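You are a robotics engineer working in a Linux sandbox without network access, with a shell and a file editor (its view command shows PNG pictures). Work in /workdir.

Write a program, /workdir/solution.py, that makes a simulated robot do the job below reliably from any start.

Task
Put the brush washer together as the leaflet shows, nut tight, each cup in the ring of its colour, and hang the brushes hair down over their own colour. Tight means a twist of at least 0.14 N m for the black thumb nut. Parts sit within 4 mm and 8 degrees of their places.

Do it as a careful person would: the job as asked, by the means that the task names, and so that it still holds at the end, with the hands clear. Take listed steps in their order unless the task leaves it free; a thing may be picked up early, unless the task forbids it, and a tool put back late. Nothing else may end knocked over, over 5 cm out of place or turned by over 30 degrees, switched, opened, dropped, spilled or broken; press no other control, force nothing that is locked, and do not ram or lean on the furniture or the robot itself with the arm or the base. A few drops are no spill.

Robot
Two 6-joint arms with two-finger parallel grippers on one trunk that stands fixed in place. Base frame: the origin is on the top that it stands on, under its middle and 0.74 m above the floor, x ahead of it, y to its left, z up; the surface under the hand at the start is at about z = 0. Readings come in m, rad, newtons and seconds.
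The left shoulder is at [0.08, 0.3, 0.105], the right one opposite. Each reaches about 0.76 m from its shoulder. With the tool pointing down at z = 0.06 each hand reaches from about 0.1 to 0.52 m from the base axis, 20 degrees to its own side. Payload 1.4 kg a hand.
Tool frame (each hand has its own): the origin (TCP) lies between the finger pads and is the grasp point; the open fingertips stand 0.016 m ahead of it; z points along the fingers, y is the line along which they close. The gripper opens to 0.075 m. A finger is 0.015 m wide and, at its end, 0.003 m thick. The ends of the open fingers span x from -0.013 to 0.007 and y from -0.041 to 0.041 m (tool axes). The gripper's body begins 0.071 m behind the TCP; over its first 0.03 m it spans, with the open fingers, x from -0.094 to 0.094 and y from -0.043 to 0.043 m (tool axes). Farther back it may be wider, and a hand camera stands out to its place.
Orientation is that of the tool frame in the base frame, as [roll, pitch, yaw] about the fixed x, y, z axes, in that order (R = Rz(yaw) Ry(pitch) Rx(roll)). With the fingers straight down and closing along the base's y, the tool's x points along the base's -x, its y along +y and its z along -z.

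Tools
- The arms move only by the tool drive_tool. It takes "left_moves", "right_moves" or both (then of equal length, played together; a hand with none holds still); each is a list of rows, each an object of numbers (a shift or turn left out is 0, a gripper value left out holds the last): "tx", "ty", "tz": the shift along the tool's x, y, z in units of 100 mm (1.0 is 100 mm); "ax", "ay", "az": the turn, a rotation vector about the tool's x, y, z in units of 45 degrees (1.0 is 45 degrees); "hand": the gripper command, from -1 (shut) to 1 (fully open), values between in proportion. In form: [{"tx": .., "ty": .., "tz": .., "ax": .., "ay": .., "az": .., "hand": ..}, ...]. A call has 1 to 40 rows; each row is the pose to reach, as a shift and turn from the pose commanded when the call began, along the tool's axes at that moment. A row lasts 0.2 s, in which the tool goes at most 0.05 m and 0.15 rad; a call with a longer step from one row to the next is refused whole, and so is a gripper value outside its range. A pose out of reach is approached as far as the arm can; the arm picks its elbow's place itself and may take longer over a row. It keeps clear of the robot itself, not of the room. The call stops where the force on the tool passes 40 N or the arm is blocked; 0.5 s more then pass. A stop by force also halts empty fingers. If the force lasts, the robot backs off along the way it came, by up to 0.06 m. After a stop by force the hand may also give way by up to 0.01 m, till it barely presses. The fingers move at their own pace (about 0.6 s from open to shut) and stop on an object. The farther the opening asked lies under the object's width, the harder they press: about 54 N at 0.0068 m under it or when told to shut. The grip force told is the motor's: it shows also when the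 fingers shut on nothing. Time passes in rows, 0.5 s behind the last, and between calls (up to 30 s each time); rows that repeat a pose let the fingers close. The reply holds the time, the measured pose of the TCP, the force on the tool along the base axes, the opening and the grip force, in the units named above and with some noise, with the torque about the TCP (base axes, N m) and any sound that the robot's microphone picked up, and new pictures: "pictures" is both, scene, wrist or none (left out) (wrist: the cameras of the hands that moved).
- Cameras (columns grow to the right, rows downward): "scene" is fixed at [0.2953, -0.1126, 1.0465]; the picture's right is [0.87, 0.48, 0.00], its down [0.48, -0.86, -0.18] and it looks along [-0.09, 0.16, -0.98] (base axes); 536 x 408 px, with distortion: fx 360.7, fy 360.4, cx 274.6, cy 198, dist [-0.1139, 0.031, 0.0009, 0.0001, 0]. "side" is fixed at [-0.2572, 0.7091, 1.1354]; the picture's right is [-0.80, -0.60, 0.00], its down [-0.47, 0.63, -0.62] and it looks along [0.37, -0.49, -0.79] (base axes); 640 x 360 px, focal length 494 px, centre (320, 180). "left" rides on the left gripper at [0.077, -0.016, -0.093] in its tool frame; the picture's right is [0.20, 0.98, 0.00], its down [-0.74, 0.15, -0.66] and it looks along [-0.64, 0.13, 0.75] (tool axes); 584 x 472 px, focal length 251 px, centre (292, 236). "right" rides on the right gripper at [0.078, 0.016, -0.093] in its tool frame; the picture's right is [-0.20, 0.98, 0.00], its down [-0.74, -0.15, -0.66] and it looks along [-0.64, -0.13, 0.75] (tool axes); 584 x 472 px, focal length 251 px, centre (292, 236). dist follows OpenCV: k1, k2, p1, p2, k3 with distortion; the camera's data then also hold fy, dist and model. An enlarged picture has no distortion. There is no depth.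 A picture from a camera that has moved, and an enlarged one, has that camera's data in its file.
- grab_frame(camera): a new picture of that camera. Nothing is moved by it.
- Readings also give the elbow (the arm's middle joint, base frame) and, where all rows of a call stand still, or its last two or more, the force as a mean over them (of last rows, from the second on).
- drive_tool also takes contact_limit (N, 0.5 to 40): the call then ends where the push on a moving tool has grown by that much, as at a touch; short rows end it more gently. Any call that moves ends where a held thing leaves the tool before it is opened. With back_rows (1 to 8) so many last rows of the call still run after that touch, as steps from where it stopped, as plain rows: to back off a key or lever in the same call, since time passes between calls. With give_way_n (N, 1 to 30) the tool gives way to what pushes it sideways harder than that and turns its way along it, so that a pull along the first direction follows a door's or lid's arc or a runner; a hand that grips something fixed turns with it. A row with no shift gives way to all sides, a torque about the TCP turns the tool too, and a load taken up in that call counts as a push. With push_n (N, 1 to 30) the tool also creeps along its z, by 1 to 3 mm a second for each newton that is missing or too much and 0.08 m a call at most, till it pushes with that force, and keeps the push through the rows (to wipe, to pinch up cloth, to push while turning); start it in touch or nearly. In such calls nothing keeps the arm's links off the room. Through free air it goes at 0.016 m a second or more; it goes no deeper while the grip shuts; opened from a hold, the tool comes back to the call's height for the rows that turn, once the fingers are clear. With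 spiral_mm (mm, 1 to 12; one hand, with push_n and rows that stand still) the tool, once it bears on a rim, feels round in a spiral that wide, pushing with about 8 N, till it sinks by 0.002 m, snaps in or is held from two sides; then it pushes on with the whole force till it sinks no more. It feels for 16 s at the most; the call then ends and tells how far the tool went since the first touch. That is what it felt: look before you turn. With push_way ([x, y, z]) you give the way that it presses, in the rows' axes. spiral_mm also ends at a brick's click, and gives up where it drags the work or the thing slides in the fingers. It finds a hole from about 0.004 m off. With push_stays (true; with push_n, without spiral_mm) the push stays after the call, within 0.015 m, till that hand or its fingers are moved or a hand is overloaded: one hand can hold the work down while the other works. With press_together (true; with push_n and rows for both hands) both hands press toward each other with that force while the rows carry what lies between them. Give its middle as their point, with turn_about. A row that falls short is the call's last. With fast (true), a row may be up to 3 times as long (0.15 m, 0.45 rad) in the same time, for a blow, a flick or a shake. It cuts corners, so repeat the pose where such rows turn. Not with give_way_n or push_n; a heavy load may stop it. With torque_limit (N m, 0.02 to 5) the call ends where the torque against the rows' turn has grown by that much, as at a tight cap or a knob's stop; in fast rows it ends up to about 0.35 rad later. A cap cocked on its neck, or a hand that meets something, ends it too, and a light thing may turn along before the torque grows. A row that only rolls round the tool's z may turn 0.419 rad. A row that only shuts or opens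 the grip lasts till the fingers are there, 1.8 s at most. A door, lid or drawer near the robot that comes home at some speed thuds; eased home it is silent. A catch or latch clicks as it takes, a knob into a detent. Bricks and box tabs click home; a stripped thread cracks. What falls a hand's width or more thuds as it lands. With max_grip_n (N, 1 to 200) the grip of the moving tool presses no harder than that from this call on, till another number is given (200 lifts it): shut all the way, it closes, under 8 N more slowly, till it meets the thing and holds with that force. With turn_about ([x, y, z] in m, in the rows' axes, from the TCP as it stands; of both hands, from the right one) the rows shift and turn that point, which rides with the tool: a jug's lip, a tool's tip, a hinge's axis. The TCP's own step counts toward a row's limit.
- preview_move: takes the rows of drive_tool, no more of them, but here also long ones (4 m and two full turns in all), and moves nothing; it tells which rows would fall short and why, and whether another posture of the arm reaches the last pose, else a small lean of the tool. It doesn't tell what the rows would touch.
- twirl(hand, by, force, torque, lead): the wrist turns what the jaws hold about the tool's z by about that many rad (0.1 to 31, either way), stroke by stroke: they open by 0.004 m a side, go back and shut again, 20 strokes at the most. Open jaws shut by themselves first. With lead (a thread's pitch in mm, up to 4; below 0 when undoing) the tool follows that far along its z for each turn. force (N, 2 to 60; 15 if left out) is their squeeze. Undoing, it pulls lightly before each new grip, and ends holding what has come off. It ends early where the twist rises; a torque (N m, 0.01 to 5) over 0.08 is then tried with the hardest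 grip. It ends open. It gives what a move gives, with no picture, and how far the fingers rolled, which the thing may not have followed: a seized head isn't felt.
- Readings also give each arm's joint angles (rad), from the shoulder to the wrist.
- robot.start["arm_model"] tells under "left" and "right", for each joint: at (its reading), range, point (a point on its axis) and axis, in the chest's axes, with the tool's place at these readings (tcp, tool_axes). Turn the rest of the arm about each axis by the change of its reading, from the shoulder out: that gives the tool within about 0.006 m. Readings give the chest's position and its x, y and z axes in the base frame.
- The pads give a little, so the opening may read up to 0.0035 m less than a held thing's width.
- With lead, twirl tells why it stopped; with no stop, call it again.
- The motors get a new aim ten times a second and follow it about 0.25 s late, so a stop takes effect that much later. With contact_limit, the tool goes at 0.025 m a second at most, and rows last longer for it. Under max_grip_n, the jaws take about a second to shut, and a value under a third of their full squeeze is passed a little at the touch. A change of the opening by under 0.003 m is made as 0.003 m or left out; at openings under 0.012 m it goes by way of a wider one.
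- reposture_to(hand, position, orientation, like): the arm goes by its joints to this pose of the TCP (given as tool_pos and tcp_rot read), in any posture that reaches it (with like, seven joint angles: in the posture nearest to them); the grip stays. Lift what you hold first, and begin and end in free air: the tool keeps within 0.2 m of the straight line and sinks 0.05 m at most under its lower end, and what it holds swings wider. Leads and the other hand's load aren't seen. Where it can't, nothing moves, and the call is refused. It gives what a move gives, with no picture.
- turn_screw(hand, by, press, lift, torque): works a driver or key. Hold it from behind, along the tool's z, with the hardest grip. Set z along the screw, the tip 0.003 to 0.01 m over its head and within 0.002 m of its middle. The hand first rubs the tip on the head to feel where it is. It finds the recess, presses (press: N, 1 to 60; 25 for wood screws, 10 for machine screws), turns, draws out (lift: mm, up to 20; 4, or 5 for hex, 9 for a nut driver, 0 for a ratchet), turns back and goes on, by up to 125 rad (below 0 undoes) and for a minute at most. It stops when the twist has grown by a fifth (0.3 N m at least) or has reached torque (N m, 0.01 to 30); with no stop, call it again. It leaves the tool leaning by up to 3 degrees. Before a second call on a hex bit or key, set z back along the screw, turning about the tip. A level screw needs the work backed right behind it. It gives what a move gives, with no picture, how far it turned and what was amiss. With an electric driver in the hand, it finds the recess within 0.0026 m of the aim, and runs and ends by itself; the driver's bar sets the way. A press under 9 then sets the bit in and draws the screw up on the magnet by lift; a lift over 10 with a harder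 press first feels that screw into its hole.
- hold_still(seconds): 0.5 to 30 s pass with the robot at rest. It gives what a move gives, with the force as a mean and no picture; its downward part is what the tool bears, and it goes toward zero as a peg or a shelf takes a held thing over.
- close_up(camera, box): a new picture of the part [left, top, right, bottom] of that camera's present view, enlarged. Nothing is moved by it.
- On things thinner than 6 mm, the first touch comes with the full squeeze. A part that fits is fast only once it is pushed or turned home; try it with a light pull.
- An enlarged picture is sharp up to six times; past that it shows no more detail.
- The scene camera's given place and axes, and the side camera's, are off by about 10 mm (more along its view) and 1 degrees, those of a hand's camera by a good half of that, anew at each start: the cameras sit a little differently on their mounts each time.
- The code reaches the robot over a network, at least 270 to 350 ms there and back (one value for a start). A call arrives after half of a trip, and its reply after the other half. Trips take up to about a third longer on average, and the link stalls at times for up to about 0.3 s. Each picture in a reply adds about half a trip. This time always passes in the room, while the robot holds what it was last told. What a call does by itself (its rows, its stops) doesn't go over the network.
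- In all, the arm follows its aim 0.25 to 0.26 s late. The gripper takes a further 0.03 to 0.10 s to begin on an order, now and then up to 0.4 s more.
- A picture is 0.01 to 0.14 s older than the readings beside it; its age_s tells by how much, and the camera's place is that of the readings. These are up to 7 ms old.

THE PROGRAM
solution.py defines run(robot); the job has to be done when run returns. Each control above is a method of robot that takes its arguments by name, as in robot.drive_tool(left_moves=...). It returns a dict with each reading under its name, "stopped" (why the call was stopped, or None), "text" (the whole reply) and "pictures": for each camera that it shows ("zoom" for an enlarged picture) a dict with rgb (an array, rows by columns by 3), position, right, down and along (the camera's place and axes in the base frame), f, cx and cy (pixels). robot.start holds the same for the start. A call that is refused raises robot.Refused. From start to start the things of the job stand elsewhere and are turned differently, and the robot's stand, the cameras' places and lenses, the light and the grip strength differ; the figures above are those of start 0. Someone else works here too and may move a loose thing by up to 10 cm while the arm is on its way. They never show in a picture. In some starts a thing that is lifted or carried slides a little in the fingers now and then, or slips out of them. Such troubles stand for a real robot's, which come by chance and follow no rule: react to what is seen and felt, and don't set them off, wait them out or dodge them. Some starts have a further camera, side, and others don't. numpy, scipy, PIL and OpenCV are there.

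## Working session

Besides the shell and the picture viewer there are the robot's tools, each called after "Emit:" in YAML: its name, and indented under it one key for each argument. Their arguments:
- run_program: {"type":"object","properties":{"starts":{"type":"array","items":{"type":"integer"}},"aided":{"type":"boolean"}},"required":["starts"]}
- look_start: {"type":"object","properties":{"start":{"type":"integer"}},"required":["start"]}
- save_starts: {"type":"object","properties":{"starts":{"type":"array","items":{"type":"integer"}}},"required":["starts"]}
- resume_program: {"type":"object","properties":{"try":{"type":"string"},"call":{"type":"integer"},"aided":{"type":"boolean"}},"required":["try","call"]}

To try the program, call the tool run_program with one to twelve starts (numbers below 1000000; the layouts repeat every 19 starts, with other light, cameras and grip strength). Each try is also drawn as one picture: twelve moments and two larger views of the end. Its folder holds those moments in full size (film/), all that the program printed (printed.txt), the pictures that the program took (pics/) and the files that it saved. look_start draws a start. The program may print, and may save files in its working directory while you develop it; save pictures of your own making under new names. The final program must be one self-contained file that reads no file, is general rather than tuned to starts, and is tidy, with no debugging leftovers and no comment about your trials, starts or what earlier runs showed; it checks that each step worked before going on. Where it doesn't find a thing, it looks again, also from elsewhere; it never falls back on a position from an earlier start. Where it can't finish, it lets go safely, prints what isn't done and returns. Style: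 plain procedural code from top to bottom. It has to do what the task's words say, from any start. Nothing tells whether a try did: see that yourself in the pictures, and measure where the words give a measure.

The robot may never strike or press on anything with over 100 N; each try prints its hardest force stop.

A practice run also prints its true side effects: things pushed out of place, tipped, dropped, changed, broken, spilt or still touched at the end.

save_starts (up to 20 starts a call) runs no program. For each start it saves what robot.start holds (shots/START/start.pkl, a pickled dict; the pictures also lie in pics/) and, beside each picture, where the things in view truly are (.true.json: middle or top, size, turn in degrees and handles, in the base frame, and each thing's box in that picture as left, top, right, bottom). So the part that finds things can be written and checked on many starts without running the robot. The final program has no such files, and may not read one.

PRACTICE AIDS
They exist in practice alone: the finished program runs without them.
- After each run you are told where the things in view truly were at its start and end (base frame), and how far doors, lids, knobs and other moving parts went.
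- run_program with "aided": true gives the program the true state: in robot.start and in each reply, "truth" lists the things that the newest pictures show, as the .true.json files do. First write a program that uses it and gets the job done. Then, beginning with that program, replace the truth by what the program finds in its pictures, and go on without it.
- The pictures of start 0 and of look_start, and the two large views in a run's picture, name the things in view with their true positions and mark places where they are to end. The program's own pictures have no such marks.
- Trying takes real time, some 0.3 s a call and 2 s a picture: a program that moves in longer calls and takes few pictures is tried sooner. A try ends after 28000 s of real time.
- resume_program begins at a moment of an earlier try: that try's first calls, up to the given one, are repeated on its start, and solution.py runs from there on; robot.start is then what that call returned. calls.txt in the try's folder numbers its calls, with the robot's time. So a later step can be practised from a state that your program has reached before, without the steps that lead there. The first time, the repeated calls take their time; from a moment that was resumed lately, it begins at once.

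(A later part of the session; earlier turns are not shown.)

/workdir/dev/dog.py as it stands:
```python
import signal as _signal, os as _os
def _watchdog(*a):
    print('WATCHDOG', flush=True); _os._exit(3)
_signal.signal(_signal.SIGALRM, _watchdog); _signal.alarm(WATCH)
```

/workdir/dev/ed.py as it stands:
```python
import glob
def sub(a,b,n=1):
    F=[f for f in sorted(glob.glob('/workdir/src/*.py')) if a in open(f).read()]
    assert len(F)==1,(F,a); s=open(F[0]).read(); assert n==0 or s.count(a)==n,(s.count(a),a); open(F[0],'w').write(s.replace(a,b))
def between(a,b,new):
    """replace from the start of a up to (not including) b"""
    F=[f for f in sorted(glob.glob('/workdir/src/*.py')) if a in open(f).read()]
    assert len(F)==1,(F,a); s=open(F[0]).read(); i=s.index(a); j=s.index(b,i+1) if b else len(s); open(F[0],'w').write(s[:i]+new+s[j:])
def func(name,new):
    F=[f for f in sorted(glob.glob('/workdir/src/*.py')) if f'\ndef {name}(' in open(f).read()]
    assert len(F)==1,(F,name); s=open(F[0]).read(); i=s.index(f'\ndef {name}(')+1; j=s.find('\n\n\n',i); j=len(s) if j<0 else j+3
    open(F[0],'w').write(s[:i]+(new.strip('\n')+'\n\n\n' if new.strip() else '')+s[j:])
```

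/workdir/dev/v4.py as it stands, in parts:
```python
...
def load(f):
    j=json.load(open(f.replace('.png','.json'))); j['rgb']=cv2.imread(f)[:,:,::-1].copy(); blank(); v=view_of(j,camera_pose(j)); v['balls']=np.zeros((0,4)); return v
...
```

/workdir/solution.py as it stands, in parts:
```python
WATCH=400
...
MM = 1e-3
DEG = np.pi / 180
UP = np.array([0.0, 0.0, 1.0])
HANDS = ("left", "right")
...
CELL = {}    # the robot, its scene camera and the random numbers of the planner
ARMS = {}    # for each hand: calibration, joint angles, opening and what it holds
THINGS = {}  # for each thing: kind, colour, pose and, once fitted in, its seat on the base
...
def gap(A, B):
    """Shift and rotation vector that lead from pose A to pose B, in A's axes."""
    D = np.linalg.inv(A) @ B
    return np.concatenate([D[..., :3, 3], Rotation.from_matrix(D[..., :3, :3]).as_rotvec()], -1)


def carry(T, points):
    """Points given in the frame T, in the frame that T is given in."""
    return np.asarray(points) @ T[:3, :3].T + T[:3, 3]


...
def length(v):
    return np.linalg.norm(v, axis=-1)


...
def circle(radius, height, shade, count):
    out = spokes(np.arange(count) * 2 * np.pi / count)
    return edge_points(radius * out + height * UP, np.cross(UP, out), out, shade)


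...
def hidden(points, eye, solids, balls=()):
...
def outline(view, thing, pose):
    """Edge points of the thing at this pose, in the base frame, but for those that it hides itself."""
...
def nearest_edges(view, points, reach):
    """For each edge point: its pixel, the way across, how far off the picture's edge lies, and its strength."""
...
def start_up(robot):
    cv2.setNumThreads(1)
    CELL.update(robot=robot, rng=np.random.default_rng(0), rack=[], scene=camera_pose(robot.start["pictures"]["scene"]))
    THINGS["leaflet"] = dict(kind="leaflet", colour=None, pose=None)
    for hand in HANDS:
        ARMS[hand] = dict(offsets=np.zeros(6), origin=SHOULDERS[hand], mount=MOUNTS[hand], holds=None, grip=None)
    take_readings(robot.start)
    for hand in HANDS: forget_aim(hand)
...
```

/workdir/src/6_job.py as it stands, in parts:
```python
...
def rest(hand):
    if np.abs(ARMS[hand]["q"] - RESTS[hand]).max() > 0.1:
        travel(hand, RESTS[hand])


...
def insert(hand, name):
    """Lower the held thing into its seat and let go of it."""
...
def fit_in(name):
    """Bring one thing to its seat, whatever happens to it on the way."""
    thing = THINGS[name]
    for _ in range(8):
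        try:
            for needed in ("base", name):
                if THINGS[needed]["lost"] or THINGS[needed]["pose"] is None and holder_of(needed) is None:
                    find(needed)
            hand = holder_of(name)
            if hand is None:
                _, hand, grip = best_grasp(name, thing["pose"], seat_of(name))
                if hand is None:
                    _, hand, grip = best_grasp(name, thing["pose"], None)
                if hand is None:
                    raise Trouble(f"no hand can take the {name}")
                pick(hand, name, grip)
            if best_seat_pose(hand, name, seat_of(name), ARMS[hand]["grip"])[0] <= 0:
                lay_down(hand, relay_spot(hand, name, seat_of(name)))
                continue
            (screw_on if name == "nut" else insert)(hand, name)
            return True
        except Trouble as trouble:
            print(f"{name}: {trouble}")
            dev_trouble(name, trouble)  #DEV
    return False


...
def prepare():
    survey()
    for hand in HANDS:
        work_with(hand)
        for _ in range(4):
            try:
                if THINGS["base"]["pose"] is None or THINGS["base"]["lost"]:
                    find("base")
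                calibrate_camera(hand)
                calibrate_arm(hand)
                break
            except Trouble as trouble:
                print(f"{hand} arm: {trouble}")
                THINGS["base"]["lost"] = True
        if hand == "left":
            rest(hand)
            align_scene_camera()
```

```bash
cd /workdir; python3 - <<'E'
import json
d=json.load(open('shots/0/pics/000_scene.true.json'))
print({k:v for k,v in d.items() if k!='things'})
for t in d['things']: print(t)
E
cat runs/010_start0/calls.txt | head -20; ls runs/010_start0 runs/010_start0/pics | head -40; cat dev/e6.py
```

```text
{'time_s': 0.0}
{'name': 'brush washer base', 'centre': [0.306, 0.1, 0.018], 'size': [0.184, 0.184, 0.036], 'yaw': -93.0, 'tilt': 0, 'foot_top_z': [0.0, 0.036], 'box': [274, 173, 336, 235]}
{'name': 'blue rinsing cup', 'centre': [0.41, -0.17, 0.023], 'size': [0.054, 0.054, 0.045], 'yaw': 78.0, 'tilt': 0, 'foot_top_z': [0.0, 0.045], 'box': [282, 294, 302, 316]}
{'name': 'rinsing grid', 'centre': [0.192, -0.039, 0.027], 'size': [0.044, 0.044, 0.054], 'yaw': -84.0, 'tilt': 0, 'foot_top_z': [0.0, 0.054], 'box': [240, 218, 256, 234]}
{'name': 'blue ringed brush', 'centre': [0.305, 0.317, 0.022], 'size': [0.019, 0.019, 0.17], 'yaw': -83.0, 'tilt': 90, 'foot_top_z': [0.012, 0.031], 'box': [314, 129, 366, 151]}
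{'name': 'blue ringed brush', 'centre': [0.293, 0.409, 0.022], 'size': [0.019, 0.019, 0.17], 'yaw': -83.0, 'tilt': 90, 'foot_top_z': [0.012, 0.031], 'box': [324, 103, 377, 124]}
{'name': 'red rinsing cup', 'centre': [0.474, -0.075, 0.023], 'size': [0.054, 0.054, 0.045], 'yaw': -148.0, 'tilt': 0, 'foot_top_z': [0.0, 0.045], 'box': [318, 276, 340, 297]}
{'name': 'rinsing grid', 'centre': [0.289, -0.131, 0.027], 'size': [0.044, 0.044, 0.054], 'yaw': 5.0, 'tilt': 0, 'foot_top_z': [0.0, 0.054], 'box': [253, 263, 268, 279]}
{'name': 'red ringed brush', 'centre': [0.312, 0.255, 0.022], 'size': [0.019, 0.019, 0.17], 'yaw': -83.0, 'tilt': 90, 'foot_top_z': [0.012, 0.031], 'box': [306, 147, 360, 169]}
{'name': 'red ringed brush', 'centre': [0.297, 0.378, 0.022], 'size': [0.019, 0.019, 0.17], 'yaw': -83.0, 'tilt': 90, 'foot_top_z': [0.012, 0.031], 'box': [321, 112, 372, 131]}
{'name': 'yellow rinsing cup', 'centre': [0.153, -0.136, 0.023], 'size': [0.054, 0.054, 0.045], 'yaw': 59.0, 'tilt': 0, 'foot_top_z': [0.0, 0.045], 'box': [207, 238, 228, 258]}
{'name': 'rinsing grid', 'centre': [0.487, -0.177, 0.027], 'size': [0.044, 0.044, 0.054], 'yaw': 164.0, 'tilt': 0, 'foot_top_z': [0.0, 0.054], 'box': [306, 312, 323, 328]}
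{'name': 'yellow ringed brush', 'centre': [0.308, 0.286, 0.022], 'size': [0.019, 0.019, 0.17], 'yaw': -83.0, 'tilt': 90, 'foot_top_z': [0.012, 0.031], 'box': [310, 138, 363, 161]}
{'name': 'yellow ringed brush', 'centre': [0.301, 0.348, 0.022], 'size': [0.019, 0.019, 0.17], 'yaw': -83.0, 'tilt': 90, 'foot_top_z': [0.012, 0.031], 'box': [317, 120, 370, 142]}
{'name': 'hexagonal post', 'centre': [0.447, 0.224, 0.008], 'size': [0.016, 0.018, 0.126], 'yaw': 84.0, 'tilt': 90, 'foot_top_z': [0.0, 0.016], 'box': [355, 173, 381, 208]}
{'name': 'three-armed hanger', 'centre': [0.501, 0.397, 0.01], 'size': [0.135, 0.117, 0.02], 'yaw': -130.0, 'tilt': 0, 'foot_top_z': [0.0, 0.02], 'handles': [[0.497, 0.4, 0.014]], 'box': [411, 160, 423, 171]}
{'name': 'black thumb nut', 'centre': [0.144, 0.182, 0.008], 'size': [0.028, 0.028, 0.016], 'yaw': -5.0, 'tilt': 0, 'foot_top_z': [0.0, 0.016], 'box': [267, 149, 276, 158]}
1 0.9 s reposture_to
2 5.1 s drive_tool
3 6.1 s reposture_to
4 9.2 s drive_tool
5 9.5 s close_up
6 10.0 s close_up
7 10.5 s close_up
8 11.0 s close_up
9 11.5 s close_up
10 12.0 s close_up
11 12.5 s close_up
12 12.9 s close_up
13 13.4 s close_up
14 15.3 s drive_tool
15 15.6 s close_up
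16 17.2 s drive_tool
17 17.5 s close_up
18 19.1 s drive_tool
19 19.4 s close_up
20 21.0 s drive_tool
runs/010_start0:
calls.txt
film
film.png
pics
printed.txt
solution.py
views.pkl

runs/010_start0/pics:
000_left.json
000_left.png
000_right.json
000_right.png
000_scene.json
000_scene.png
000_side.json
000_side.png
006_zoom.json
006_zoom.png
007_zoom.json
007_zoom.png
008_zoom.json
008_zoom.png
010_zoom.json
010_zoom.png
011_zoom.json
011_zoom.png
012_zoom.json
012_zoom.png
013_zoom.json
013_zoom.png
014_zoom.json
014_zoom.png
015_zoom.json
015_zoom.png
017_zoom.json
017_zoom.png
020_zoom.json
020_zoom.png
import pickle
def dev_reply(hand, reply): pass
def start_up(robot):
    cv2.setNumThreads(1)
    CELL.update(robot=robot, rng=np.random.default_rng(0), rack=[], scene=camera_pose(robot.start["pictures"]["scene"]))
    THINGS["leaflet"] = dict(kind="leaflet", colour=None, pose=None)
    for hand in HANDS:
        ARMS[hand] = dict(offsets=np.zeros(6), origin=SHOULDERS[hand], mount=MOUNTS[hand], holds=None, grip=None)
    take_readings(robot.start)
    for hand in HANDS: forget_aim(hand)
def pack(v): return dict(v,image=v['image'].round().astype(np.uint8))
def run(robot):
    start_up(robot); out={}
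    for hand in HANDS:
        travel(hand, RESTS[hand]); print(hand,(ARMS[hand]['q']-RESTS[hand]).round(3))
    out['scene']=pack(scene_view())
    for hand in HANDS:
        for w in (0.03,0.075):
            set_fingers(hand,w); out[hand,w]=(pack(hand_view(hand,carry(tool_pose(hand),[0,0,-.005]),1.5)),ARMS[hand]['width'],ARMS[hand]['q'])
    pickle.dump(out,open('views.pkl','wb'))
```

```bash
cd /workdir; cat > src/7_run.py <<'E'
def assemble():
    """Fit in the things in the leaflet's order. Returns the names of those that are left."""
    order = [name for name, thing in THINGS.items() if thing["host"]]
    for name in order:
        if not THINGS[name]["seated"] and not fit_in(name):
            break
    return [name for name in order if not THINGS[name]["seated"]]


def run(robot):
    start_up(robot)
    prepare()
    left = assemble()
    for hand in HANDS:
        rest(hand)
    print("Not done: " + ", ".join(left) if left else "All done.")
E
cat > dev/harness.py <<'E'


# ================================================================ dev harness
import pickle, time, json, os, traceback
np.set_printoptions(precision=1, suppress=True, linewidth=220)
DEV = dict(n=0, truth=[], clock=0, pics=0)
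_log = open('log.txt', 'a', buffering=1)
def log(*a): print(f"[{DEV['n']} {DEV['clock']:.0f}s cpu{time.process_time():.0f}]", *[f'{x:.2f}' if isinstance(x, (float, np.floating)) else x for x in a], file=_log)
class Proxy:
    def __init__(s, r): s.r = r; s.start = r.start; s.Refused = r.Refused
    def __getattr__(s, k):
        def f(**kw):
            try: r = getattr(s.r, k)(**kw)
            except s.Refused as e:
                DEV['n'] += 1; log('REFUSED', k, e); raise
            DEV['n'] += 1; DEV['clock'] = r.get('clock', DEV['clock']); DEV['reply'] = r
            assert DEV['n'] < 4000
            if r.get('truth'): DEV['truth'] = r['truth']; print(json.dumps([DEV['n'], r['truth']]), file=open('truth.txt', 'a'))
            print(DEV['n'], k, {a: (len(b) if a.endswith('moves') else b) for a, b in kw.items()}, '\n', r.get('text'), file=open('replies.txt', 'a'))
            return r
        return f
def dev_true(name, pose):
    th = THINGS[name]; mid = dict(base=18, cup=22.5, grid=27, post=63, hanger=10, nut=8, brush=85)[th['kind']]
    c = carry(pose, mid * MM * UP); key = th['kind']
    T = [t for t in DEV['truth'] if key in t['name'].split()[-1] and (not th['colour'] or th['colour'] in t['name'])]
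    if not T: return ''
    if key == 'hanger': c = carry(pose, 14 * MM * UP); P = [np.array(t['handles'][0]) for t in T]
    else: P = [np.array(t['centre']) for t in T]
    k = np.argmin([length(p - c) for p in P]); return f"err{(c - P[k]) / MM} tilt{T[k]['tilt']}"
def dev_draw(view, items, tag):
    im = view['image'].clip(0, 255).astype(np.uint8)[:, :, ::-1].copy()
    for thing, pose in items:
        P = outline(view, thing, pose); u, n, off, st = nearest_edges(view, P, 2.5); hid = hidden(P[:, :3], view['pose'][:3, 3], [], view['balls'])
        for p, o, s, h in zip(u, off, st, hid):
            if np.abs(p).max() < 5000: cv2.circle(im, tuple(np.round((p - .5) * 8).astype(int).tolist()), 8, (255, 0, 255) if h else (0, 255, 0) if s > .035 and abs(o) < 1.3 else (0, 0, 255), -1, cv2.LINE_AA, 3)
    cv2.putText(im, f"{DEV['n']} {tag}", (4, 16), 0, .55, (0, 255, 255), 1)
    cv2.imwrite(f"v{DEV['n']:04d}_{tag.replace(' ', '_')}.jpg", im)
def dev_keep(view, tag, **more):
    pickle.dump(dict(view=dict(view, image=view['image'].round().clip(0, 255).astype(np.uint8), slopes={}), ARMS=ARMS, THINGS=THINGS, rack=CELL['rack'], **more), open(f"s{DEV['n']:04d}_{tag.replace(' ', '_')}.pkl", 'wb'))
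def dev_reply(hand, reply):
    if reply['stopped'] or np.abs(ARMS[hand]['aim'] - ARMS[hand]['q']).max() > 0.06 or 'sound' in reply['text']:
        log('  stop', hand, reply['stopped'], 'F', np.array(reply[hand + '_ft_force']), 'lag', (ARMS[hand]['aim'] - ARMS[hand]['q']) * 1e3, [l for l in reply['text'].split('\n') if 'sound' in l])
def dev_candidate(view, name, pose, share):
    DEV['view'] = view; print(DEV['n'], name, round(share, 2), pose[:3, 3] / MM, file=open('cands.txt', 'a'))
    if DEV.get('best', (0, 0, 0))[:2] != (DEV['n'], name) or share > DEV['best'][2]: DEV['best'] = (DEV['n'], name, share)
def dev_note(*a, **k):
    log(*a)
    if a[0] == 'fingers': dev_draw(k['views'][0][0], [(k['views'][0][1], k['pose'])], 'fingers')
    if a[0] == 'solve': dev_draw(DEV['view'], [], 'solve')
def dev_survey(view):
    dev_draw(view, [(t, t['pose']) for t in THINGS.values() if t['pose'] is not None], 'survey'); dev_keep(view, 'survey')
    log('survey missing', [n for n, t in THINGS.items() if t['pose'] is None])
def dev_seen(name, before, pose):
    log('seen', name, DEV['best'][2], 'moved', (pose - before)[:3, 3] / MM, gap(before, pose)[3:] / DEG, dev_true(name, pose))
    dev_draw(DEV['view'], [(THINGS[name], pose)], 'seen ' + name); dev_keep(DEV['view'], 'seen', name=name, before=before, pose=pose, truth=DEV['truth'])
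def dev_held(hand, view, pose, share, g):
    name = ARMS[hand]['holds']
    log('held', name, share, g / ([MM] * 3 + [DEG] * 3), dev_true(name, pose))
    b = THINGS['base']; dev_draw(view, [(THINGS[name], pose), (b, b['pose'])], 'held ' + name); dev_keep(view, 'held', name=name, hand=hand, pose=pose, truth=DEV['truth'])
def dev_checked(view, name, pose, share, off):
    log('checked', name, share, off / ([MM] * 3 + [DEG]), dev_true(name, pose))
    dev_draw(view, [(THINGS[name], pose)], 'check ' + name); dev_keep(view, 'check', name=name, pose=pose, truth=DEV['truth'])
def dev_trouble(name, trouble):
    log('TROUBLE', name, trouble)
    if 'view' in DEV: dev_draw(DEV['view'], [(t, t['pose']) for t in THINGS.values() if t['pose'] is not None and t['kind'] != 'leaflet'], 'trouble'); dev_keep(DEV['view'], 'trouble', name=name)
    DEV['troubles'] = DEV.get('troubles', 0) + 1
    if DEV['troubles'] > MAXTROUBLE: raise SystemError('too many troubles')
def dev_mark(tag):
    log('MARK', tag)
    pickle.dump((DEV['n'], ARMS, THINGS, {k: v for k, v in CELL.items() if k != 'robot'}), open(f"ck{DEV['n']:04d}.pkl", 'wb'))
    if STOP and STOP in tag: raise SystemError('stop at ' + tag)
def dev_nut(hand):
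    dev_mark('nut over stud'); raise SystemError('nut')
_run = run
def run(robot):
    robot = Proxy(robot)
    try:
        if not RESUME: return _run(robot)
        DEV['n'], a, t, c = pickle.load(open(RESUME, 'rb')); ARMS.update(a); THINGS.update(t); CELL.update(c, robot=robot); cv2.setNumThreads(1)
        if 'resumed' in globals(): return resumed(robot)
        print('left', assemble())
        for hand in HANDS: rest(hand)
    except SystemError as e: print('END', e); log('END', e)
    except Exception: log(traceback.format_exc()); print(traceback.format_exc()[-600:])
    finally: log('finished')
E
cat > dev/mk.sh <<'E'
#!/bin/bash
# mk.sh WATCH [STOP [RESUME [extra files...]]]
w=$1; stop=$2; res=$3; shift; shift; shift
(echo "WATCH=$w; STOP='$stop'; RESUME='$res'; MAXTROUBLE=${MAXTROUBLE:-8}"; cat /workdir/dev/dog.py; echo; cat /workdir/src/*.py /workdir/dev/harness.py "$@") > /workdir/solution.py
python3 -m py_compile /workdir/solution.py
E
cat > /tmp/e.py <<'E'
import sys; sys.path.insert(0,'/workdir/dev')
from ed import *
sub('''    for _ in range(8):
        try:
            for needed''','''    for _ in range(8):
        try:
            dev_mark("begin " + name)  #DEV
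            for needed''')
sub('''            (screw_on if name == "nut" else insert)(hand, name)''','''            dev_mark("holding " + name)  #DEV
            (screw_on if name == "nut" else insert)(hand, name)''')
sub('''                print(f"{hand} arm: {trouble}")
''','''                print(f"{hand} arm: {trouble}")
                dev_trouble("base", trouble)  #DEV
''')
E
python3 /tmp/e.py; dev/mk.sh 900 "begin blue cup" ""; mkdir -p /tmp/m && cd /tmp/m && timeout 300 python3 /workdir/dev/mock.py 0; cat log.txt
```

```text
left arm: the left camera does not show the fingers
left arm: the left camera does not show the fingers
left arm: the left camera does not show the fingers
left arm: the left camera does not show the fingers
right arm: the right camera does not show the fingers
right arm: the right camera does not show the fingers
right arm: the right camera does not show the fingers
right arm: the right camera does not show the fingers
END stop at begin blue cup
calls 18 time 28.80000000000001
[13 8s cpu16] survey missing ['blue cup', 'yellow cup', 'hanger', 'second red brush', 'first yellow brush', 'second yellow brush']
[17 11s cpu16] fingers left 0.52 [ 5.  -5.3 -9.9 -0.5 -0.1  0.4]
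[17 11s cpu16] TROUBLE base the left camera does not show the fingers
[22 13s cpu18] fingers left 0.52 [ 5.  -5.3 -9.9 -0.5 -0.1  0.4]
[22 13s cpu18] TROUBLE base the left camera does not show the fingers
[27 16s cpu20] fingers left 0.52 [ 5.  -5.3 -9.9 -0.5 -0.1  0.4]
[27 16s cpu20] TROUBLE base the left camera does not show the fingers
[32 18s cpu21] fingers left 0.52 [ 5.  -5.3 -9.9 -0.5 -0.1  0.4]
[32 18s cpu21] TROUBLE base the left camera does not show the fingers
[33 18s cpu22] align [ 0.  0. -0.]
[38 21s cpu24] fingers right 0.54 [ 0.2  0.6  2.9 -0.3  0.  -0.1]
[38 21s cpu24] TROUBLE base the right camera does not show the fingers
[43 24s cpu26] fingers right 0.54 [ 0.2  0.6  2.9 -0.3  0.  -0.1]
[43 24s cpu26] TROUBLE base the right camera does not show the fingers
[48 26s cpu28] fingers right 0.54 [ 0.2  0.6  2.9 -0.3  0.  -0.1]
[48 26s cpu28] TROUBLE base the right camera does not show the fingers
[53 29s cpu30] fingers right 0.54 [ 0.2  0.6  2.9 -0.3  0.  -0.1]
[53 29s cpu30] TROUBLE base the right camera does not show the fingers
[53 29s cpu30] MARK begin blue cup
[53 29s cpu30] END stop at begin blue cup
[53 29s cpu30] finished
```

```bash
cd /workdir; export OMP_NUM_THREADS=1; sed -i '1i import os as _o; _o.environ["OMP_NUM_THREADS"]="1"; _o.environ["OPENBLAS_NUM_THREADS"]="1"' dev/dog.py; dev/mk.sh 900 "begin grid" ""
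```

```text
(no output)
```

Emit:
run_program:
  starts: [0,1]
  aided: true

```text
start 0: the program ran to its end; ended at 212 s after 105 calls; force stops 0; side effects: none; picture: runs/011_start0/film.png
truly, at the start (base frame, m): brush washer base middle [0.306, 0.1, 0.018], turned -93.0 degrees; blue rinsing cup middle [0.41, -0.17, 0.023], turned 78.0 degrees; rinsing grid middle [0.192, -0.039, 0.027], turned -84.0 degrees; blue ringed brush middle [0.305, 0.317, 0.022], turned -83.0 degrees; blue ringed brush middle [0.293, 0.409, 0.022], turned -83.0 degrees; red rinsing cup middle [0.474, -0.075, 0.023], turned -148.0 degrees; rinsing grid middle [0.289, -0.131, 0.027], turned 5.0 degrees; red ringed brush middle [0.312, 0.255, 0.022], turned -83.0 degrees; red ringed brush middle [0.297, 0.378, 0.022], turned -83.0 degrees; yellow rinsing cup middle [0.153, -0.136, 0.023], turned 59.0 degrees; rinsing grid middle [0.487, -0.177, 0.027], turned 164.0 degrees; yellow ringed brush middle [0.308, 0.286, 0.022], turned -83.0 degrees; yellow ringed brush middle [0.301, 0.348, 0.022], turned -83.0 degrees; hexagonal post middle [0.447, 0.224, 0.008], turned 84.0 degrees; three-armed hanger middle [0.501, 0.397, 0.01], turned -130.0 degrees; black thumb nut middle [0.144, 0.182, 0.008], turned -5.0 degrees
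truly, at the end (base frame, m): brush washer base middle [0.306, 0.1, 0.018], turned -93.0 degrees; blue rinsing cup middle [0.357, 0.097, 0.035], turned 106.0 degrees; rinsing grid middle [0.192, -0.039, 0.027], turned -84.0 degrees; blue ringed brush middle [0.305, 0.317, 0.022], turned -83.0 degrees; blue ringed brush middle [0.293, 0.409, 0.022], turned -83.0 degrees; red rinsing cup middle [0.283, 0.147, 0.035], turned -95.0 degrees; rinsing grid middle [0.289, -0.131, 0.027], turned 5.0 degrees; red ringed brush middle [0.312, 0.255, 0.022], turned -83.0 degrees; red ringed brush middle [0.297, 0.378, 0.022], turned -83.0 degrees; yellow rinsing cup middle [0.277, 0.056, 0.035], turned 25.0 degrees; rinsing grid middle [0.487, -0.177, 0.027], turned 164.0 degrees; yellow ringed brush middle [0.308, 0.286, 0.022], turned -83.0 degrees; yellow ringed brush middle [0.301, 0.348, 0.022], turned -83.0 degrees; hexagonal post middle [0.447, 0.224, 0.008], turned 84.0 degrees; three-armed hanger middle [0.501, 0.397, 0.01], turned -130.0 degrees; black thumb nut middle [0.144, 0.182, 0.008], turned -5.0 degrees
END stop at begin grid for the blue cup

start 1: the program ran to its end; ended at 234 s after 114 calls; force stops 0; side effects: none; picture: runs/011_start1/film.png
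truly, at the start (base frame, m): brush washer base middle [0.29, 0.099, 0.018], turned -94.0 degrees; blue rinsing cup middle [0.316, -0.062, 0.023], turned -96.0 degrees; rinsing grid middle [0.104, -0.088, 0.027], turned -24.0 degrees; blue ringed brush middle [0.309, 0.304, 0.022], turned -99.0 degrees; blue ringed brush middle [0.323, 0.396, 0.022], turned -99.0 degrees; red rinsing cup middle [0.393, -0.068, 0.023], turned -90.0 degrees; rinsing grid middle [0.232, -0.087, 0.027], turned 57.0 degrees; red ringed brush middle [0.299, 0.243, 0.022], turned -99.0 degrees; red ringed brush middle [0.318, 0.366, 0.022], turned -99.0 degrees; yellow rinsing cup middle [0.102, 0.072, 0.023], turned -96.0 degrees; rinsing grid middle [0.4, -0.187, 0.027], turned -147.0 degrees; yellow ringed brush middle [0.304, 0.274, 0.022], turned -99.0 degrees; yellow ringed brush middle [0.313, 0.335, 0.022], turned -99.0 degrees; hexagonal post middle [0.427, 0.115, 0.008], turned 91.0 degrees; three-armed hanger middle [0.503, 0.334, 0.01], turned 95.0 degrees; black thumb nut middle [0.444, 0.009, 0.008], turned -129.0 degrees
truly, at the end (base frame, m): brush washer base middle [0.29, 0.099, 0.018], turned -94.0 degrees; blue rinsing cup middle [0.343, 0.096, 0.035], turned 123.0 degrees; rinsing grid middle [0.104, -0.088, 0.027], turned -24.0 degrees; blue ringed brush middle [0.309, 0.304, 0.022], turned -99.0 degrees; blue ringed brush middle [0.323, 0.396, 0.022], turned -99.0 degrees; red rinsing cup middle [0.267, 0.145, 0.035], turned -108.0 degrees; rinsing grid middle [0.232, -0.087, 0.027], turned 57.0 degrees; red ringed brush middle [0.299, 0.243, 0.022], turned -99.0 degrees; red ringed brush middle [0.318, 0.366, 0.022], turned -99.0 degrees; yellow rinsing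 cup middle [0.261, 0.057, 0.035], turned -68.0 degrees; rinsing grid middle [0.4, -0.187, 0.027], turned -147.0 degrees; yellow ringed brush middle [0.304, 0.274, 0.022], turned -99.0 degrees; yellow ringed brush middle [0.313, 0.335, 0.022], turned -99.0 degrees; hexagonal post middle [0.427, 0.115, 0.008], turned 91.0 degrees; three-armed hanger middle [0.503, 0.334, 0.01], turned 95.0 degrees; black thumb nut middle [0.444, 0.009, 0.008], turned -129.0 degrees
blue cup: the blue cup has been moved
red cup: the red cup does not come to rest over its seat
END stop at begin grid for the blue cup
```

```bash
cd /workdir; cat runs/011_start0/log.txt; cat runs/011_start1/log.txt; ls runs/011_start0/*.jpg
```

```text
[13 10s cpu14] survey missing []
[17 31s cpu14] fingers left 0.94 [ 5.1 -5.3 -9.9 -0.5 -0.2  0.4]
[19 37s cpu15] solve left 1 0.11 [-0.   0.1  0.3  1.9  0.5 -0.9] [ 7.5 -0.7 -0.7] [ 0.  -0.   0.   0.1  0.1  0. ] [301.4  94.6]
[21 41s cpu15] solve left 2 0.53 [0.  0.  0.1 2.7 0.2 0. ] [ 9.9 -0.5 -3.1] [ 0.2  0.5  0.2 -1.3  0.8  0.4] [301.7  95.8]
[23 45s cpu15] solve left 3 1.26 [ 0.   0.   0.3  2.6  0.4 -0.2] [10.3 -0.8 -1.9] [ 0.7  0.5  0.3 -1.8  0.9 -0.1] [302.4  97.1]
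[25 51s cpu16] solve left 4 2.20 [ 0.  -0.1  0.5  2.5  0.5 -0.3] [10.5 -1.2 -1.4] [ 0.1  1.   0.  -1.   0.7  0.3] [302.8  96.6]
[27 56s cpu16] solve left 5 3.19 [ 0.  -0.1  1.5  1.6  0.7 -0.7] [11.  -1.3  1.7] [ 0.   1.8 -1.3 -1.2  0.2  0.1] [303.4  97.6]
[29 64s cpu17] align [13.6 14.6 -0. ]
[33 69s cpu17] fingers right 0.98 [ 0.3  0.5  3.  -0.2 -0.2 -0.1]
[35 76s cpu17] solve right 1 0.12 [-0.   0.1  0.2  1.8  0.4  1. ] [ 6.9 -1.6  0.4] [ 0.   0.  -0.   0.1 -0.   0. ] [306.3 100.2]
[37 80s cpu18] solve right 2 1.22 [-0.   0.6  0.   1.7  0.9  0.5] [ 6.1 -2.4  2.9] [-0.1  0.3  0.5 -0.7 -0.6 -0.3] [305.5 101.1]
[39 82s cpu18] solve right 3 1.24 [-0.   0.6  1.   0.8  1.1  0.4] [ 6.2 -2.7  6.8] [-0.4  0.4  0.2 -0.5 -1.1 -0.4] [305.  100.8]
[41 87s cpu18] solve right 4 2.65 [-0.   0.9  0.7  0.7  1.5  0.1] [ 5.  -3.8  6.6] [ 0.2  0.1 -0.   0.1 -0.8 -0.9] [302.1 101.8]
[43 94s cpu19] solve right 5 2.81 [-0.   1.   0.2  1.2  1.5  0.2] [ 4.8 -3.9  3.7] [ 0.5  1.4  0.4 -0.5 -0.8 -1.1] [302.8 102.4]
[43 94s cpu19] MARK begin blue cup
[45 101s cpu19] seen blue cup 0.77 moved [ 3.5  3.  -2.3] [-0.  0.  0.] err[-0.3 -0.2 -2.1] tilt0
[48 108s cpu19] gripped blue cup 53.60 [ 2.1  0.1  1.7 -0.3  0.3 -0.2]
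[50 110s cpu19] held blue cup 0.60 [-1.2 -0.3 -0.6 -0.2 -0.2 -0. ] err[-0.  -0.1 -1.9] tilt0
[50 110s cpu19] MARK holding blue cup
[52 115s cpu19] held blue cup 0.47 [-0.6 -0.   0.3  0.2  1.6 -0. ] err[-3.8  1.6 -0.3] tilt1
[52 115s cpu19] over blue cup [  2.6  -4.  -15.2   0.3  -2.5   0.2]
[53 117s cpu19]   stop right stopped in row 2 (right hand): the force on the tool changed by as much as was asked; the commanded pose now lies on the row's line, as far along as the tool got F [2.2 5.1 1.2] lag [  -7.4  -89.3  192.  -145.7  -15.5  -11.5] []
[54 117s cpu19] held blue cup 0.46 [-0.4  0.1  0.2  0.1  0.2 -0. ] err[-3.8  1.  -0.2] tilt1
[54 117s cpu20] over blue cup [ 2.6 -3.3 -8.2  0.5 -2.5  0.1]
[59 124s cpu20]   stop right stopped in row 2 (right hand): the force on the tool changed by as much as was asked; the commanded pose now lies on the row's line, as far along as the tool got F [ 0.5 -0.6 -0.1] lag [-5.2 13.  -8.  -5.6  5.2  4.9] []
[60 124s cpu20] held blue cup 0.49 [-0.   0.1  0.   0.  -0.   0. ] err[-3.9  0.4  0.5] tilt1
[60 124s cpu20] over blue cup [ 3.9 -0.2  2.1  0.1 -0.6 -0.1]
[61 126s cpu20]   stop right stopped in row 1 (right hand): the force on the tool changed by as much as was asked; the commanded pose now lies on the row's line, as far along as the tool got F [ 0.4 -0.1 -0.4] lag [ -3.4  12.2 -13.9   4.3  -9.1  -6.5] []
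[62 126s cpu20] held blue cup 0.51 [-0.2 -0.   0.1 -0.   0.1  0. ] err[-3.6  0.2  0.1] tilt1
[62 126s cpu20] over blue cup [ 0.  -1.  -0.8 -0.1  0.   0. ]
[63 129s cpu20]   stop right stopped in row 4 (right hand): the force on the tool changed by as much as was asked; the commanded pose now lies on the row's line, as far along as the tool got F [-0.6 -0.1 -0.9] lag [  0.1  -9.3  25.1 -33.8  -2.9  -7. ] []
[63 129s cpu20] lowered blue cup [-2.1 -2.1  1.4]
[66 133s cpu20] checked blue cup 0.64 [-0.7 -1.1  0.5  1.5] err[-1.3  0.5 -1.2] tilt0
[66 133s cpu20] MARK begin red cup
[69 137s cpu21] seen red cup 0.82 moved [ 2.4  4.6 -2.6] [-0.1  0.1 -0. ] err[-1.   1.1 -2.4] tilt0
[72 145s cpu21] gripped red cup 53.20 [ 0.7 -0.1  1.2  0.3 -0.2 -0.5]
[74 147s cpu21] held red cup 0.70 [-1.8 -0.5 -1.4 -0.5 -1.3 -0. ] err[-0.   1.  -3.2] tilt1
[74 147s cpu21] MARK holding red cup
[76 152s cpu21] held red cup 0.58 [-0.3  0.   0.3 -0.2  0.8  0. ] err[-3.3  2.3  1.3] tilt3
[76 152s cpu21] over red cup [  3.1   0.6 -15.4  -0.5  -1.8   0.3]
[77 154s cpu21]   stop right stopped in row 2 (right hand): the force on the tool changed by as much as was asked; the commanded pose now lies on the row's line, as far along as the tool got F [2.6 4.7 0.2] lag [  12.1  -97.3  204.4 -151.6  -15.6   -7.4] []
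[78 154s cpu21] held red cup 0.60 [-0.1  0.   0.2  0.1  0.1 -0. ] err[-2.8  1.8  1. ] tilt3
[78 154s cpu22] over red cup [ 3.2  0.4 -4.7 -0.2 -2.6  0.2]
[79 156s cpu22]   stop right stopped in row 1 (right hand): the force on the tool changed by as much as was asked; the commanded pose now lies on the row's line, as far along as the tool got F [ 0.1 -1.2 -0.6] lag [   5.5  -90.6  170.9 -120.9  -13.4   -6.7] []
[80 156s cpu22] held red cup 0.60 [ 0.4 -0.  -0.3  0.  -0.3 -0. ] err[-2.3  2.1  0.3] tilt3
[80 156s cpu22] over red cup [ 0.6 -0.3 -1.5 -0.1 -1.8  0. ]
[81 158s cpu22]   stop right stopped in row 2 (right hand): the force on the tool changed by as much as was asked; the commanded pose now lies on the row's line, as far along as the tool got F [-0.9 -0.5 -0.3] lag [   2.6  -87.   209.6 -157.6  -13.2    0.5] []
[81 158s cpu22] lowered red cup [ 0.5 -0.1 11.1]
[82 177s cpu22]   stop right None F [ 0.7 -2.   6.5] lag [  -9.8  244.1 -519.9  420.2   14.    -4.1] []
[82 177s cpu22] felt red cup [-2.6 -0.2 -4.5]
[84 181s cpu22]   stop right None F [-1.2 -4.9 -2.3] lag [ -5.  -53.5   1.8 -79.1  -4.   -2.9] []
[85 181s cpu22] checked red cup 0.70 [ 1.4  3.6 -1.6  2.9] err[-2.3  4.4 -1.8] tilt0
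[85 181s cpu22] MARK begin yellow cup
[88 185s cpu22] seen yellow cup 0.77 moved [4.6 3.4 1.5] [ 0.  0. -0.] err[-0.5  1.8  1.2] tilt0
[91 193s cpu22] gripped yellow cup 53.20 [ 2.5 -1.   2.2  0.3  0.6 -0. ]
[93 195s cpu22] held yellow cup 0.78 [-0.6 -0.5  0.1  0.2  1.  -0. ] err[0.2 3.7 2.3] tilt1
[93 195s cpu22] MARK holding yellow cup
[95 199s cpu22] held yellow cup 0.62 [-0.3 -0.2  0.3  0.3  0.6 -0. ] err[ 0.5  2.1 -0.3] tilt1
[95 199s cpu22] over yellow cup [  0.3  -0.4 -14.7   1.3  -0.8  -0.7]
[101 206s cpu23] held yellow cup 0.70 [ 0.1 -0.  -0.1  0.1 -0.2  0. ] err[0.3 1.7 0.1] tilt1
[101 206s cpu23] over yellow cup [-1.3  0.1  1.2 -0.2  0.  -0.1]
[102 208s cpu23] lowered yellow cup [-0.4  0.3  0.1]
[105 212s cpu23] checked yellow cup 0.62 [ 0.3  2.1 -0.3  1.2] err[-1.6  3.3 -1. ] tilt0
[105 212s cpu23] MARK begin grid for the blue cup
[105 212s cpu23] END stop at begin grid for the blue cup
[105 212s cpu23] finished
[13 10s cpu14] survey missing []
[17 32s cpu14] fingers left 0.98 [-0.6  0.1  7.3  0.2 -0.1 -0. ]
[19 39s cpu15] solve left 1 0.11 [ 0.   0.1  0.2  2.2  0.2 -0.4] [ 8.8 -0.2  0.6] [-0.   0.  -0.   0.1  0.   0. ] [284.9  95.6]
[21 44s cpu15] solve left 2 0.87 [-0.  -0.3 -0.4  4.   0.3 -0.6] [13.1 -0.4 -6.8] [-0.5  0.8  0.2 -2.  -1.  -0.3] [286.9  97. ]
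[23 49s cpu15] solve left 3 1.20 [ 0.  -0.4 -0.5  4.2  0.4 -0.8] [13.3 -0.6 -7.5] [-0.6  0.7  0.5 -1.6 -1.  -0.3] [287.2  97.3]
[25 57s cpu16] solve left 4 2.36 [ 0.  -0.2 -0.5  4.1  0.1 -0.2] [13.1 -0.4 -7.2] [-0.6  1.  -1.2 -1.5 -0.3  0.4] [286.8  97.2]
[27 64s cpu16] solve left 5 3.75 [ 0.1 -0.3 -0.2  4.   0.  -0.1] [13.6 -0.3 -5.8] [-0.3  0.7 -1.3 -1.3  0.   0.4] [287.2  98.2]
[29 70s cpu17] align [-1.   9.7 -0. ]
[33 75s cpu17] fingers right 0.97 [ 1.1  0.3 -6.   0.2 -0.2 -0.4]
[35 82s cpu18] solve right 1 0.13 [-0.   0.2  0.3  2.6  0.2  1. ] [10.4 -1.1 -0.4] [-0.  -0.   0.   0.2 -0.   0. ] [289.9  99.2]
[37 85s cpu18] solve right 2 2.22 [-0.1  0.3  1.3  2.   1.7 -2. ] [11.4 -2.7  1.5] [-0.1 -0.1 -0.9 -0.4 -1.1 -1. ] [284.4  99. ]
[39 90s cpu19] solve right 3 2.98 [-0.   1.   1.1  1.8  1.9 -1.7] [10.  -3.6  4.1] [ 1.   0.7 -0.4 -1.4  0.3 -0.9] [283.3 101.6]
[41 95s cpu19] solve right 4 3.49 [ 0.   1.1  1.2  1.7  1.9 -2. ] [10.1 -3.5  5.7] [ 0.1  0.6 -0.6 -0.7 -0.2 -0.4] [283.  100.5]
[43 100s cpu19] solve right 5 3.75 [ 0.   1.1  1.3  1.4  1.9 -1.6] [ 9.5 -4.   6.3] [ 0.8  0.4  0.4 -0.1 -0.3 -1.2] [282.2 101.3]
[43 100s cpu19] MARK begin blue cup
[46 107s cpu20] seen blue cup 0.81 moved [  4.1 -80.2  -2.2] [-0.1  0.   0. ] err[-0.5  0.3 -1.4] tilt0
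[46 107s cpu20] TROUBLE blue cup the blue cup has been moved
[46 107s cpu20] MARK begin blue cup
[48 113s cpu20] seen blue cup 0.86 moved [-5.  -0.4 -1.3] [-0.   0.1  0. ] err[-5.4 -0.1 -2.7] tilt0
[51 120s cpu20] gripped blue cup 53.70 [-0.9 -2.2  2.   0.2  0.3 -0.1]
[53 122s cpu20] held blue cup 0.95 [-1.1  0.  -0.2 -1.   0.3  0. ] err[-6.   1.2 -2.6] tilt1
[53 122s cpu20] MARK holding blue cup
[56 138s cpu20] held blue cup 0.86 [ 0.  -0.  -0.1 -0.3  0.1  0. ] err[-7.3  4.5 -0.5] tilt1
[56 138s cpu20] over blue cup [  0.9   1.4 -15.6   0.5   0.4   0.6]
[57 141s cpu20]   stop right stopped in row 3 (right hand): the force on the tool changed by as much as was asked; the commanded pose now lies on the row's line, as far along as the tool got F [ 1.2  2.5 -0.3] lag [  6.2 -25.5  29.9 -25.4 -15.8  -3. ] []
[58 141s cpu20] held blue cup 0.88 [ 0.1 -0.1 -0.1 -0.2 -0.3 -0. ] err[-8.2  3.8  0.5] tilt1
[58 141s cpu21] over blue cup [-0.9  1.   3.5  0.4  1.1 -0.1]
[59 143s cpu21]   stop right stopped in row 3 (right hand): the force on the tool changed by as much as was asked; the commanded pose now lies on the row's line, as far along as the tool got F [0.4 2.1 2.1] lag [-0.9  2.  -6.8  6.1  4.7  8.5] []
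[59 143s cpu21] lowered blue cup [-0.3  0.2 -0.2]
[61 147s cpu21]   stop right None F [-2.9 -4.3 -1.3] lag [  -2.5   64.2 -106.2   69.3   14.3   -1.8] []
[62 147s cpu21] checked blue cup 0.97 [ 2.   1.  -0.5  0.6] err[-7.1  4.3 -0.5] tilt0
[62 147s cpu21] MARK begin red cup
[65 152s cpu21] seen red cup 0.79 moved [-1.6  2.5 -2.6] [-0.   0.1  0. ] err[-3.8  1.2 -2.7] tilt0
[70 162s cpu21] gripped red cup 52.60 [ 1.9  1.8  2.3 -0.1  0.5  0.1]
[72 165s cpu21] held red cup 0.63 [ 0.7  0.1 -1.3  0.5 -0.9  0. ] err[-2.3  1.6 -2.9] tilt0
[72 165s cpu21] MARK holding red cup
[75 171s cpu21] held red cup 0.64 [-0.2  0.1 -0.2 -0.1  0.  -0. ] err[-7.8  1.9  1.8] tilt1
[75 171s cpu21] over red cup [  0.5   2.5 -15.5   0.3  -0.3  -0.3]
[76 173s cpu21]   stop right stopped in row 3 (right hand): the force on the tool changed by as much as was asked; the commanded pose now lies on the row's line, as far along as the tool got F [-0.5 -0.9 -1. ] lag [  5.5  -5.4  33.3 -42.5 -11.4   7.3] []
[77 173s cpu22] held red cup 0.66 [-0.1  0.   0.   0.  -0.  -0. ] err[-6.9  1.8  1.7] tilt2
[77 173s cpu22] over red cup [ 0.9  3.6 -7.2  0.5 -0.3 -0.2]
[81 178s cpu22] held red cup 0.57 [ 1.5 -0.2 -0.2 -0.  -1.9 -0. ] err[-6.6  3.1  1.3] tilt1
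[81 178s cpu22] over red cup [-0.2 -3.9  2.4 -2.  -0.1  0.2]
[82 180s cpu22]   stop right stopped in row 1 (right hand): the force on the tool changed by as much as was asked; the commanded pose now lies on the row's line, as far along as the tool got F [1.8 5.7 0.8] lag [  4.4  33.4 -78.7  67.9 -11.3  -7. ] []
[83 180s cpu22] held red cup 0.61 [ 0.4 -0.1 -0.6 -0.   0.4  0. ] err[-6.2  4.   0.3] tilt2
[83 180s cpu22] over red cup [-0.6 -1.8  7.3 -0.5 -0.1  0. ]
[84 182s cpu22]   stop right stopped in row 2 (right hand): the force on the tool changed by as much as was asked; the commanded pose now lies on the row's line, as far along as the tool got F [ 0.   0.7 -0.8] lag [  2.3  14.1 -48.1  42.6  -6.4  -1.2] []
[84 182s cpu22] TROUBLE red cup the red cup does not come to rest over its seat
[84 182s cpu22] MARK begin red cup
[84 182s cpu22] MARK holding red cup
[87 184s cpu23] held red cup 0.62 [-0.1  0.   0.6  0.1 -1.2  0. ] err[-5.   3.7  1.6] tilt3
[87 184s cpu23] over red cup [  1.2  -1.3 -16.1  -0.8  -1.1  -0.3]
[88 187s cpu23]   stop right stopped in row 3 (right hand): the force on the tool changed by as much as was asked; the commanded pose now lies on the row's line, as far along as the tool got F [-0.1  0.2 -1.1] lag [  2.9  -8.1   6.3 -12.2  -9.2   3.9] []
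[89 187s cpu23] held red cup 0.44 [-0.1  0.2  0.9  0.  -0.5  0. ] err[-7.1  4.2  1.8] tilt5
[89 187s cpu23] over red cup [-1.4  1.4 -0.3  0.  -0.2  0.3]
[90 189s cpu23]   stop right stopped in row 2 (right hand): the force on the tool changed by as much as was asked; the commanded pose now lies on the row's line, as far along as the tool got F [-0.7 -1.8 -1.6] lag [  7.9 -10.6  48.3 -43.1 -10.9  -2.1] []
[90 189s cpu23] lowered red cup [ 0.9 -1.3  6.9]
[91 197s cpu23]   stop right stopped in row 2 (right hand): it sank and bears again, or is held from two sides; the commanded pose is now the measured one F [1.2 1.9 2.4] lag [ -1.2  19.  -75.6  68.9   2.    3.4] []
[91 197s cpu23] felt red cup [ 1.4  0.2 -3.2]
[94 200s cpu23] checked red cup 0.67 [ 1.7  0.3 -0.1  1.2] err[-6.4  3.7  0.4] tilt0
[94 200s cpu23] MARK begin yellow cup
[97 206s cpu23] seen yellow cup 0.93 moved [-4.9 -0.9  3.5] [ 0. -0.  0.] err[-8.  -1.8  3.2] tilt0
[100 213s cpu23] gripped yellow cup 53.40 [-0.9 -0.9  1.8  0.3 -0.3 -0.2]
[102 215s cpu23] held yellow cup 0.94 [-0.2 -0.   0.2 -0.4 -0.4 -0. ] err[-6.4 -2.1  4.4] tilt0
[102 215s cpu23] MARK holding yellow cup
[104 220s cpu24] held yellow cup 0.74 [-0.2 -0.   0.2 -0.1  0.2  0. ] err[-4.8  0.2  0.5] tilt1
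[104 220s cpu24] over yellow cup [ -4.3  -0.2 -17.8  -0.7  -0.9  -0.1]
[105 222s cpu24]   stop right stopped in row 4 (right hand): the force on the tool changed by as much as was asked; the commanded pose now lies on the row's line, as far along as the tool got F [ 0.8  2.2 -1.7] lag [  9.5 -30.4  42.2 -36.9  -8.8  10.5] []
[106 222s cpu24] held yellow cup 0.76 [ 0.4 -0.1 -0.2 -0.  -0.4 -0. ] err[-6.4  0.6  0.7] tilt1
[106 222s cpu24] over yellow cup [-2.5  3.6  0.3  0.5 -0.7  0.3]
[110 226s cpu24] held yellow cup 0.70 [-0.3  0.1  0.2  0.   0.5 -0. ] err[-5.2 -0.  -0.4] tilt0
[110 226s cpu24] over yellow cup [ 0.8 -1.3 -2.5 -0.4  0.  -0.9]
[111 229s cpu24] lowered yellow cup [0.5 0.2 0.7]
[114 233s cpu24] checked yellow cup 0.71 [0.5 2.9 0.7 1.1] err[-6.2  1.9 -0.3] tilt0
[114 233s cpu24] MARK begin grid for the blue cup
[114 233s cpu24] END stop at begin grid for the blue cup
[114 233s cpu24] finished
runs/011_start0/v0013_survey.jpg
runs/011_start0/v0017_fingers.jpg
runs/011_start0/v0019_solve.jpg
runs/011_start0/v0021_solve.jpg
runs/011_start0/v0023_solve.jpg
runs/011_start0/v0025_solve.jpg
runs/011_start0/v0027_solve.jpg
runs/011_start0/v0033_fingers.jpg
runs/011_start0/v0035_solve.jpg
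runs/011_start0/v0037_solve.jpg
runs/011_start0/v0039_solve.jpg
runs/011_start0/v0041_solve.jpg
runs/011_start0/v0043_solve.jpg
runs/011_start0/v0045_seen_blue_cup.jpg
runs/011_start0/v0050_held_blue_cup.jpg
runs/011_start0/v0052_held_blue_cup.jpg
runs/011_start0/v0054_held_blue_cup.jpg
runs/011_start0/v0060_held_blue_cup.jpg
runs/011_start0/v0062_held_blue_cup.jpg
runs/011_start0/v0066_check_blue_cup.jpg
runs/011_start0/v0069_seen_red_cup.jpg
runs/011_start0/v0074_held_red_cup.jpg
runs/011_start0/v0076_held_red_cup.jpg
runs/011_start0/v0078_held_red_cup.jpg
runs/011_start0/v0080_held_red_cup.jpg
runs/011_start0/v0085_check_red_cup.jpg
runs/011_start0/v0088_seen_yellow_cup.jpg
runs/011_start0/v0093_held_yellow_cup.jpg
runs/011_start0/v0095_held_yellow_cup.jpg
runs/011_start0/v0101_held_yellow_cup.jpg
runs/011_start0/v0105_check_yellow_cup.jpg
```

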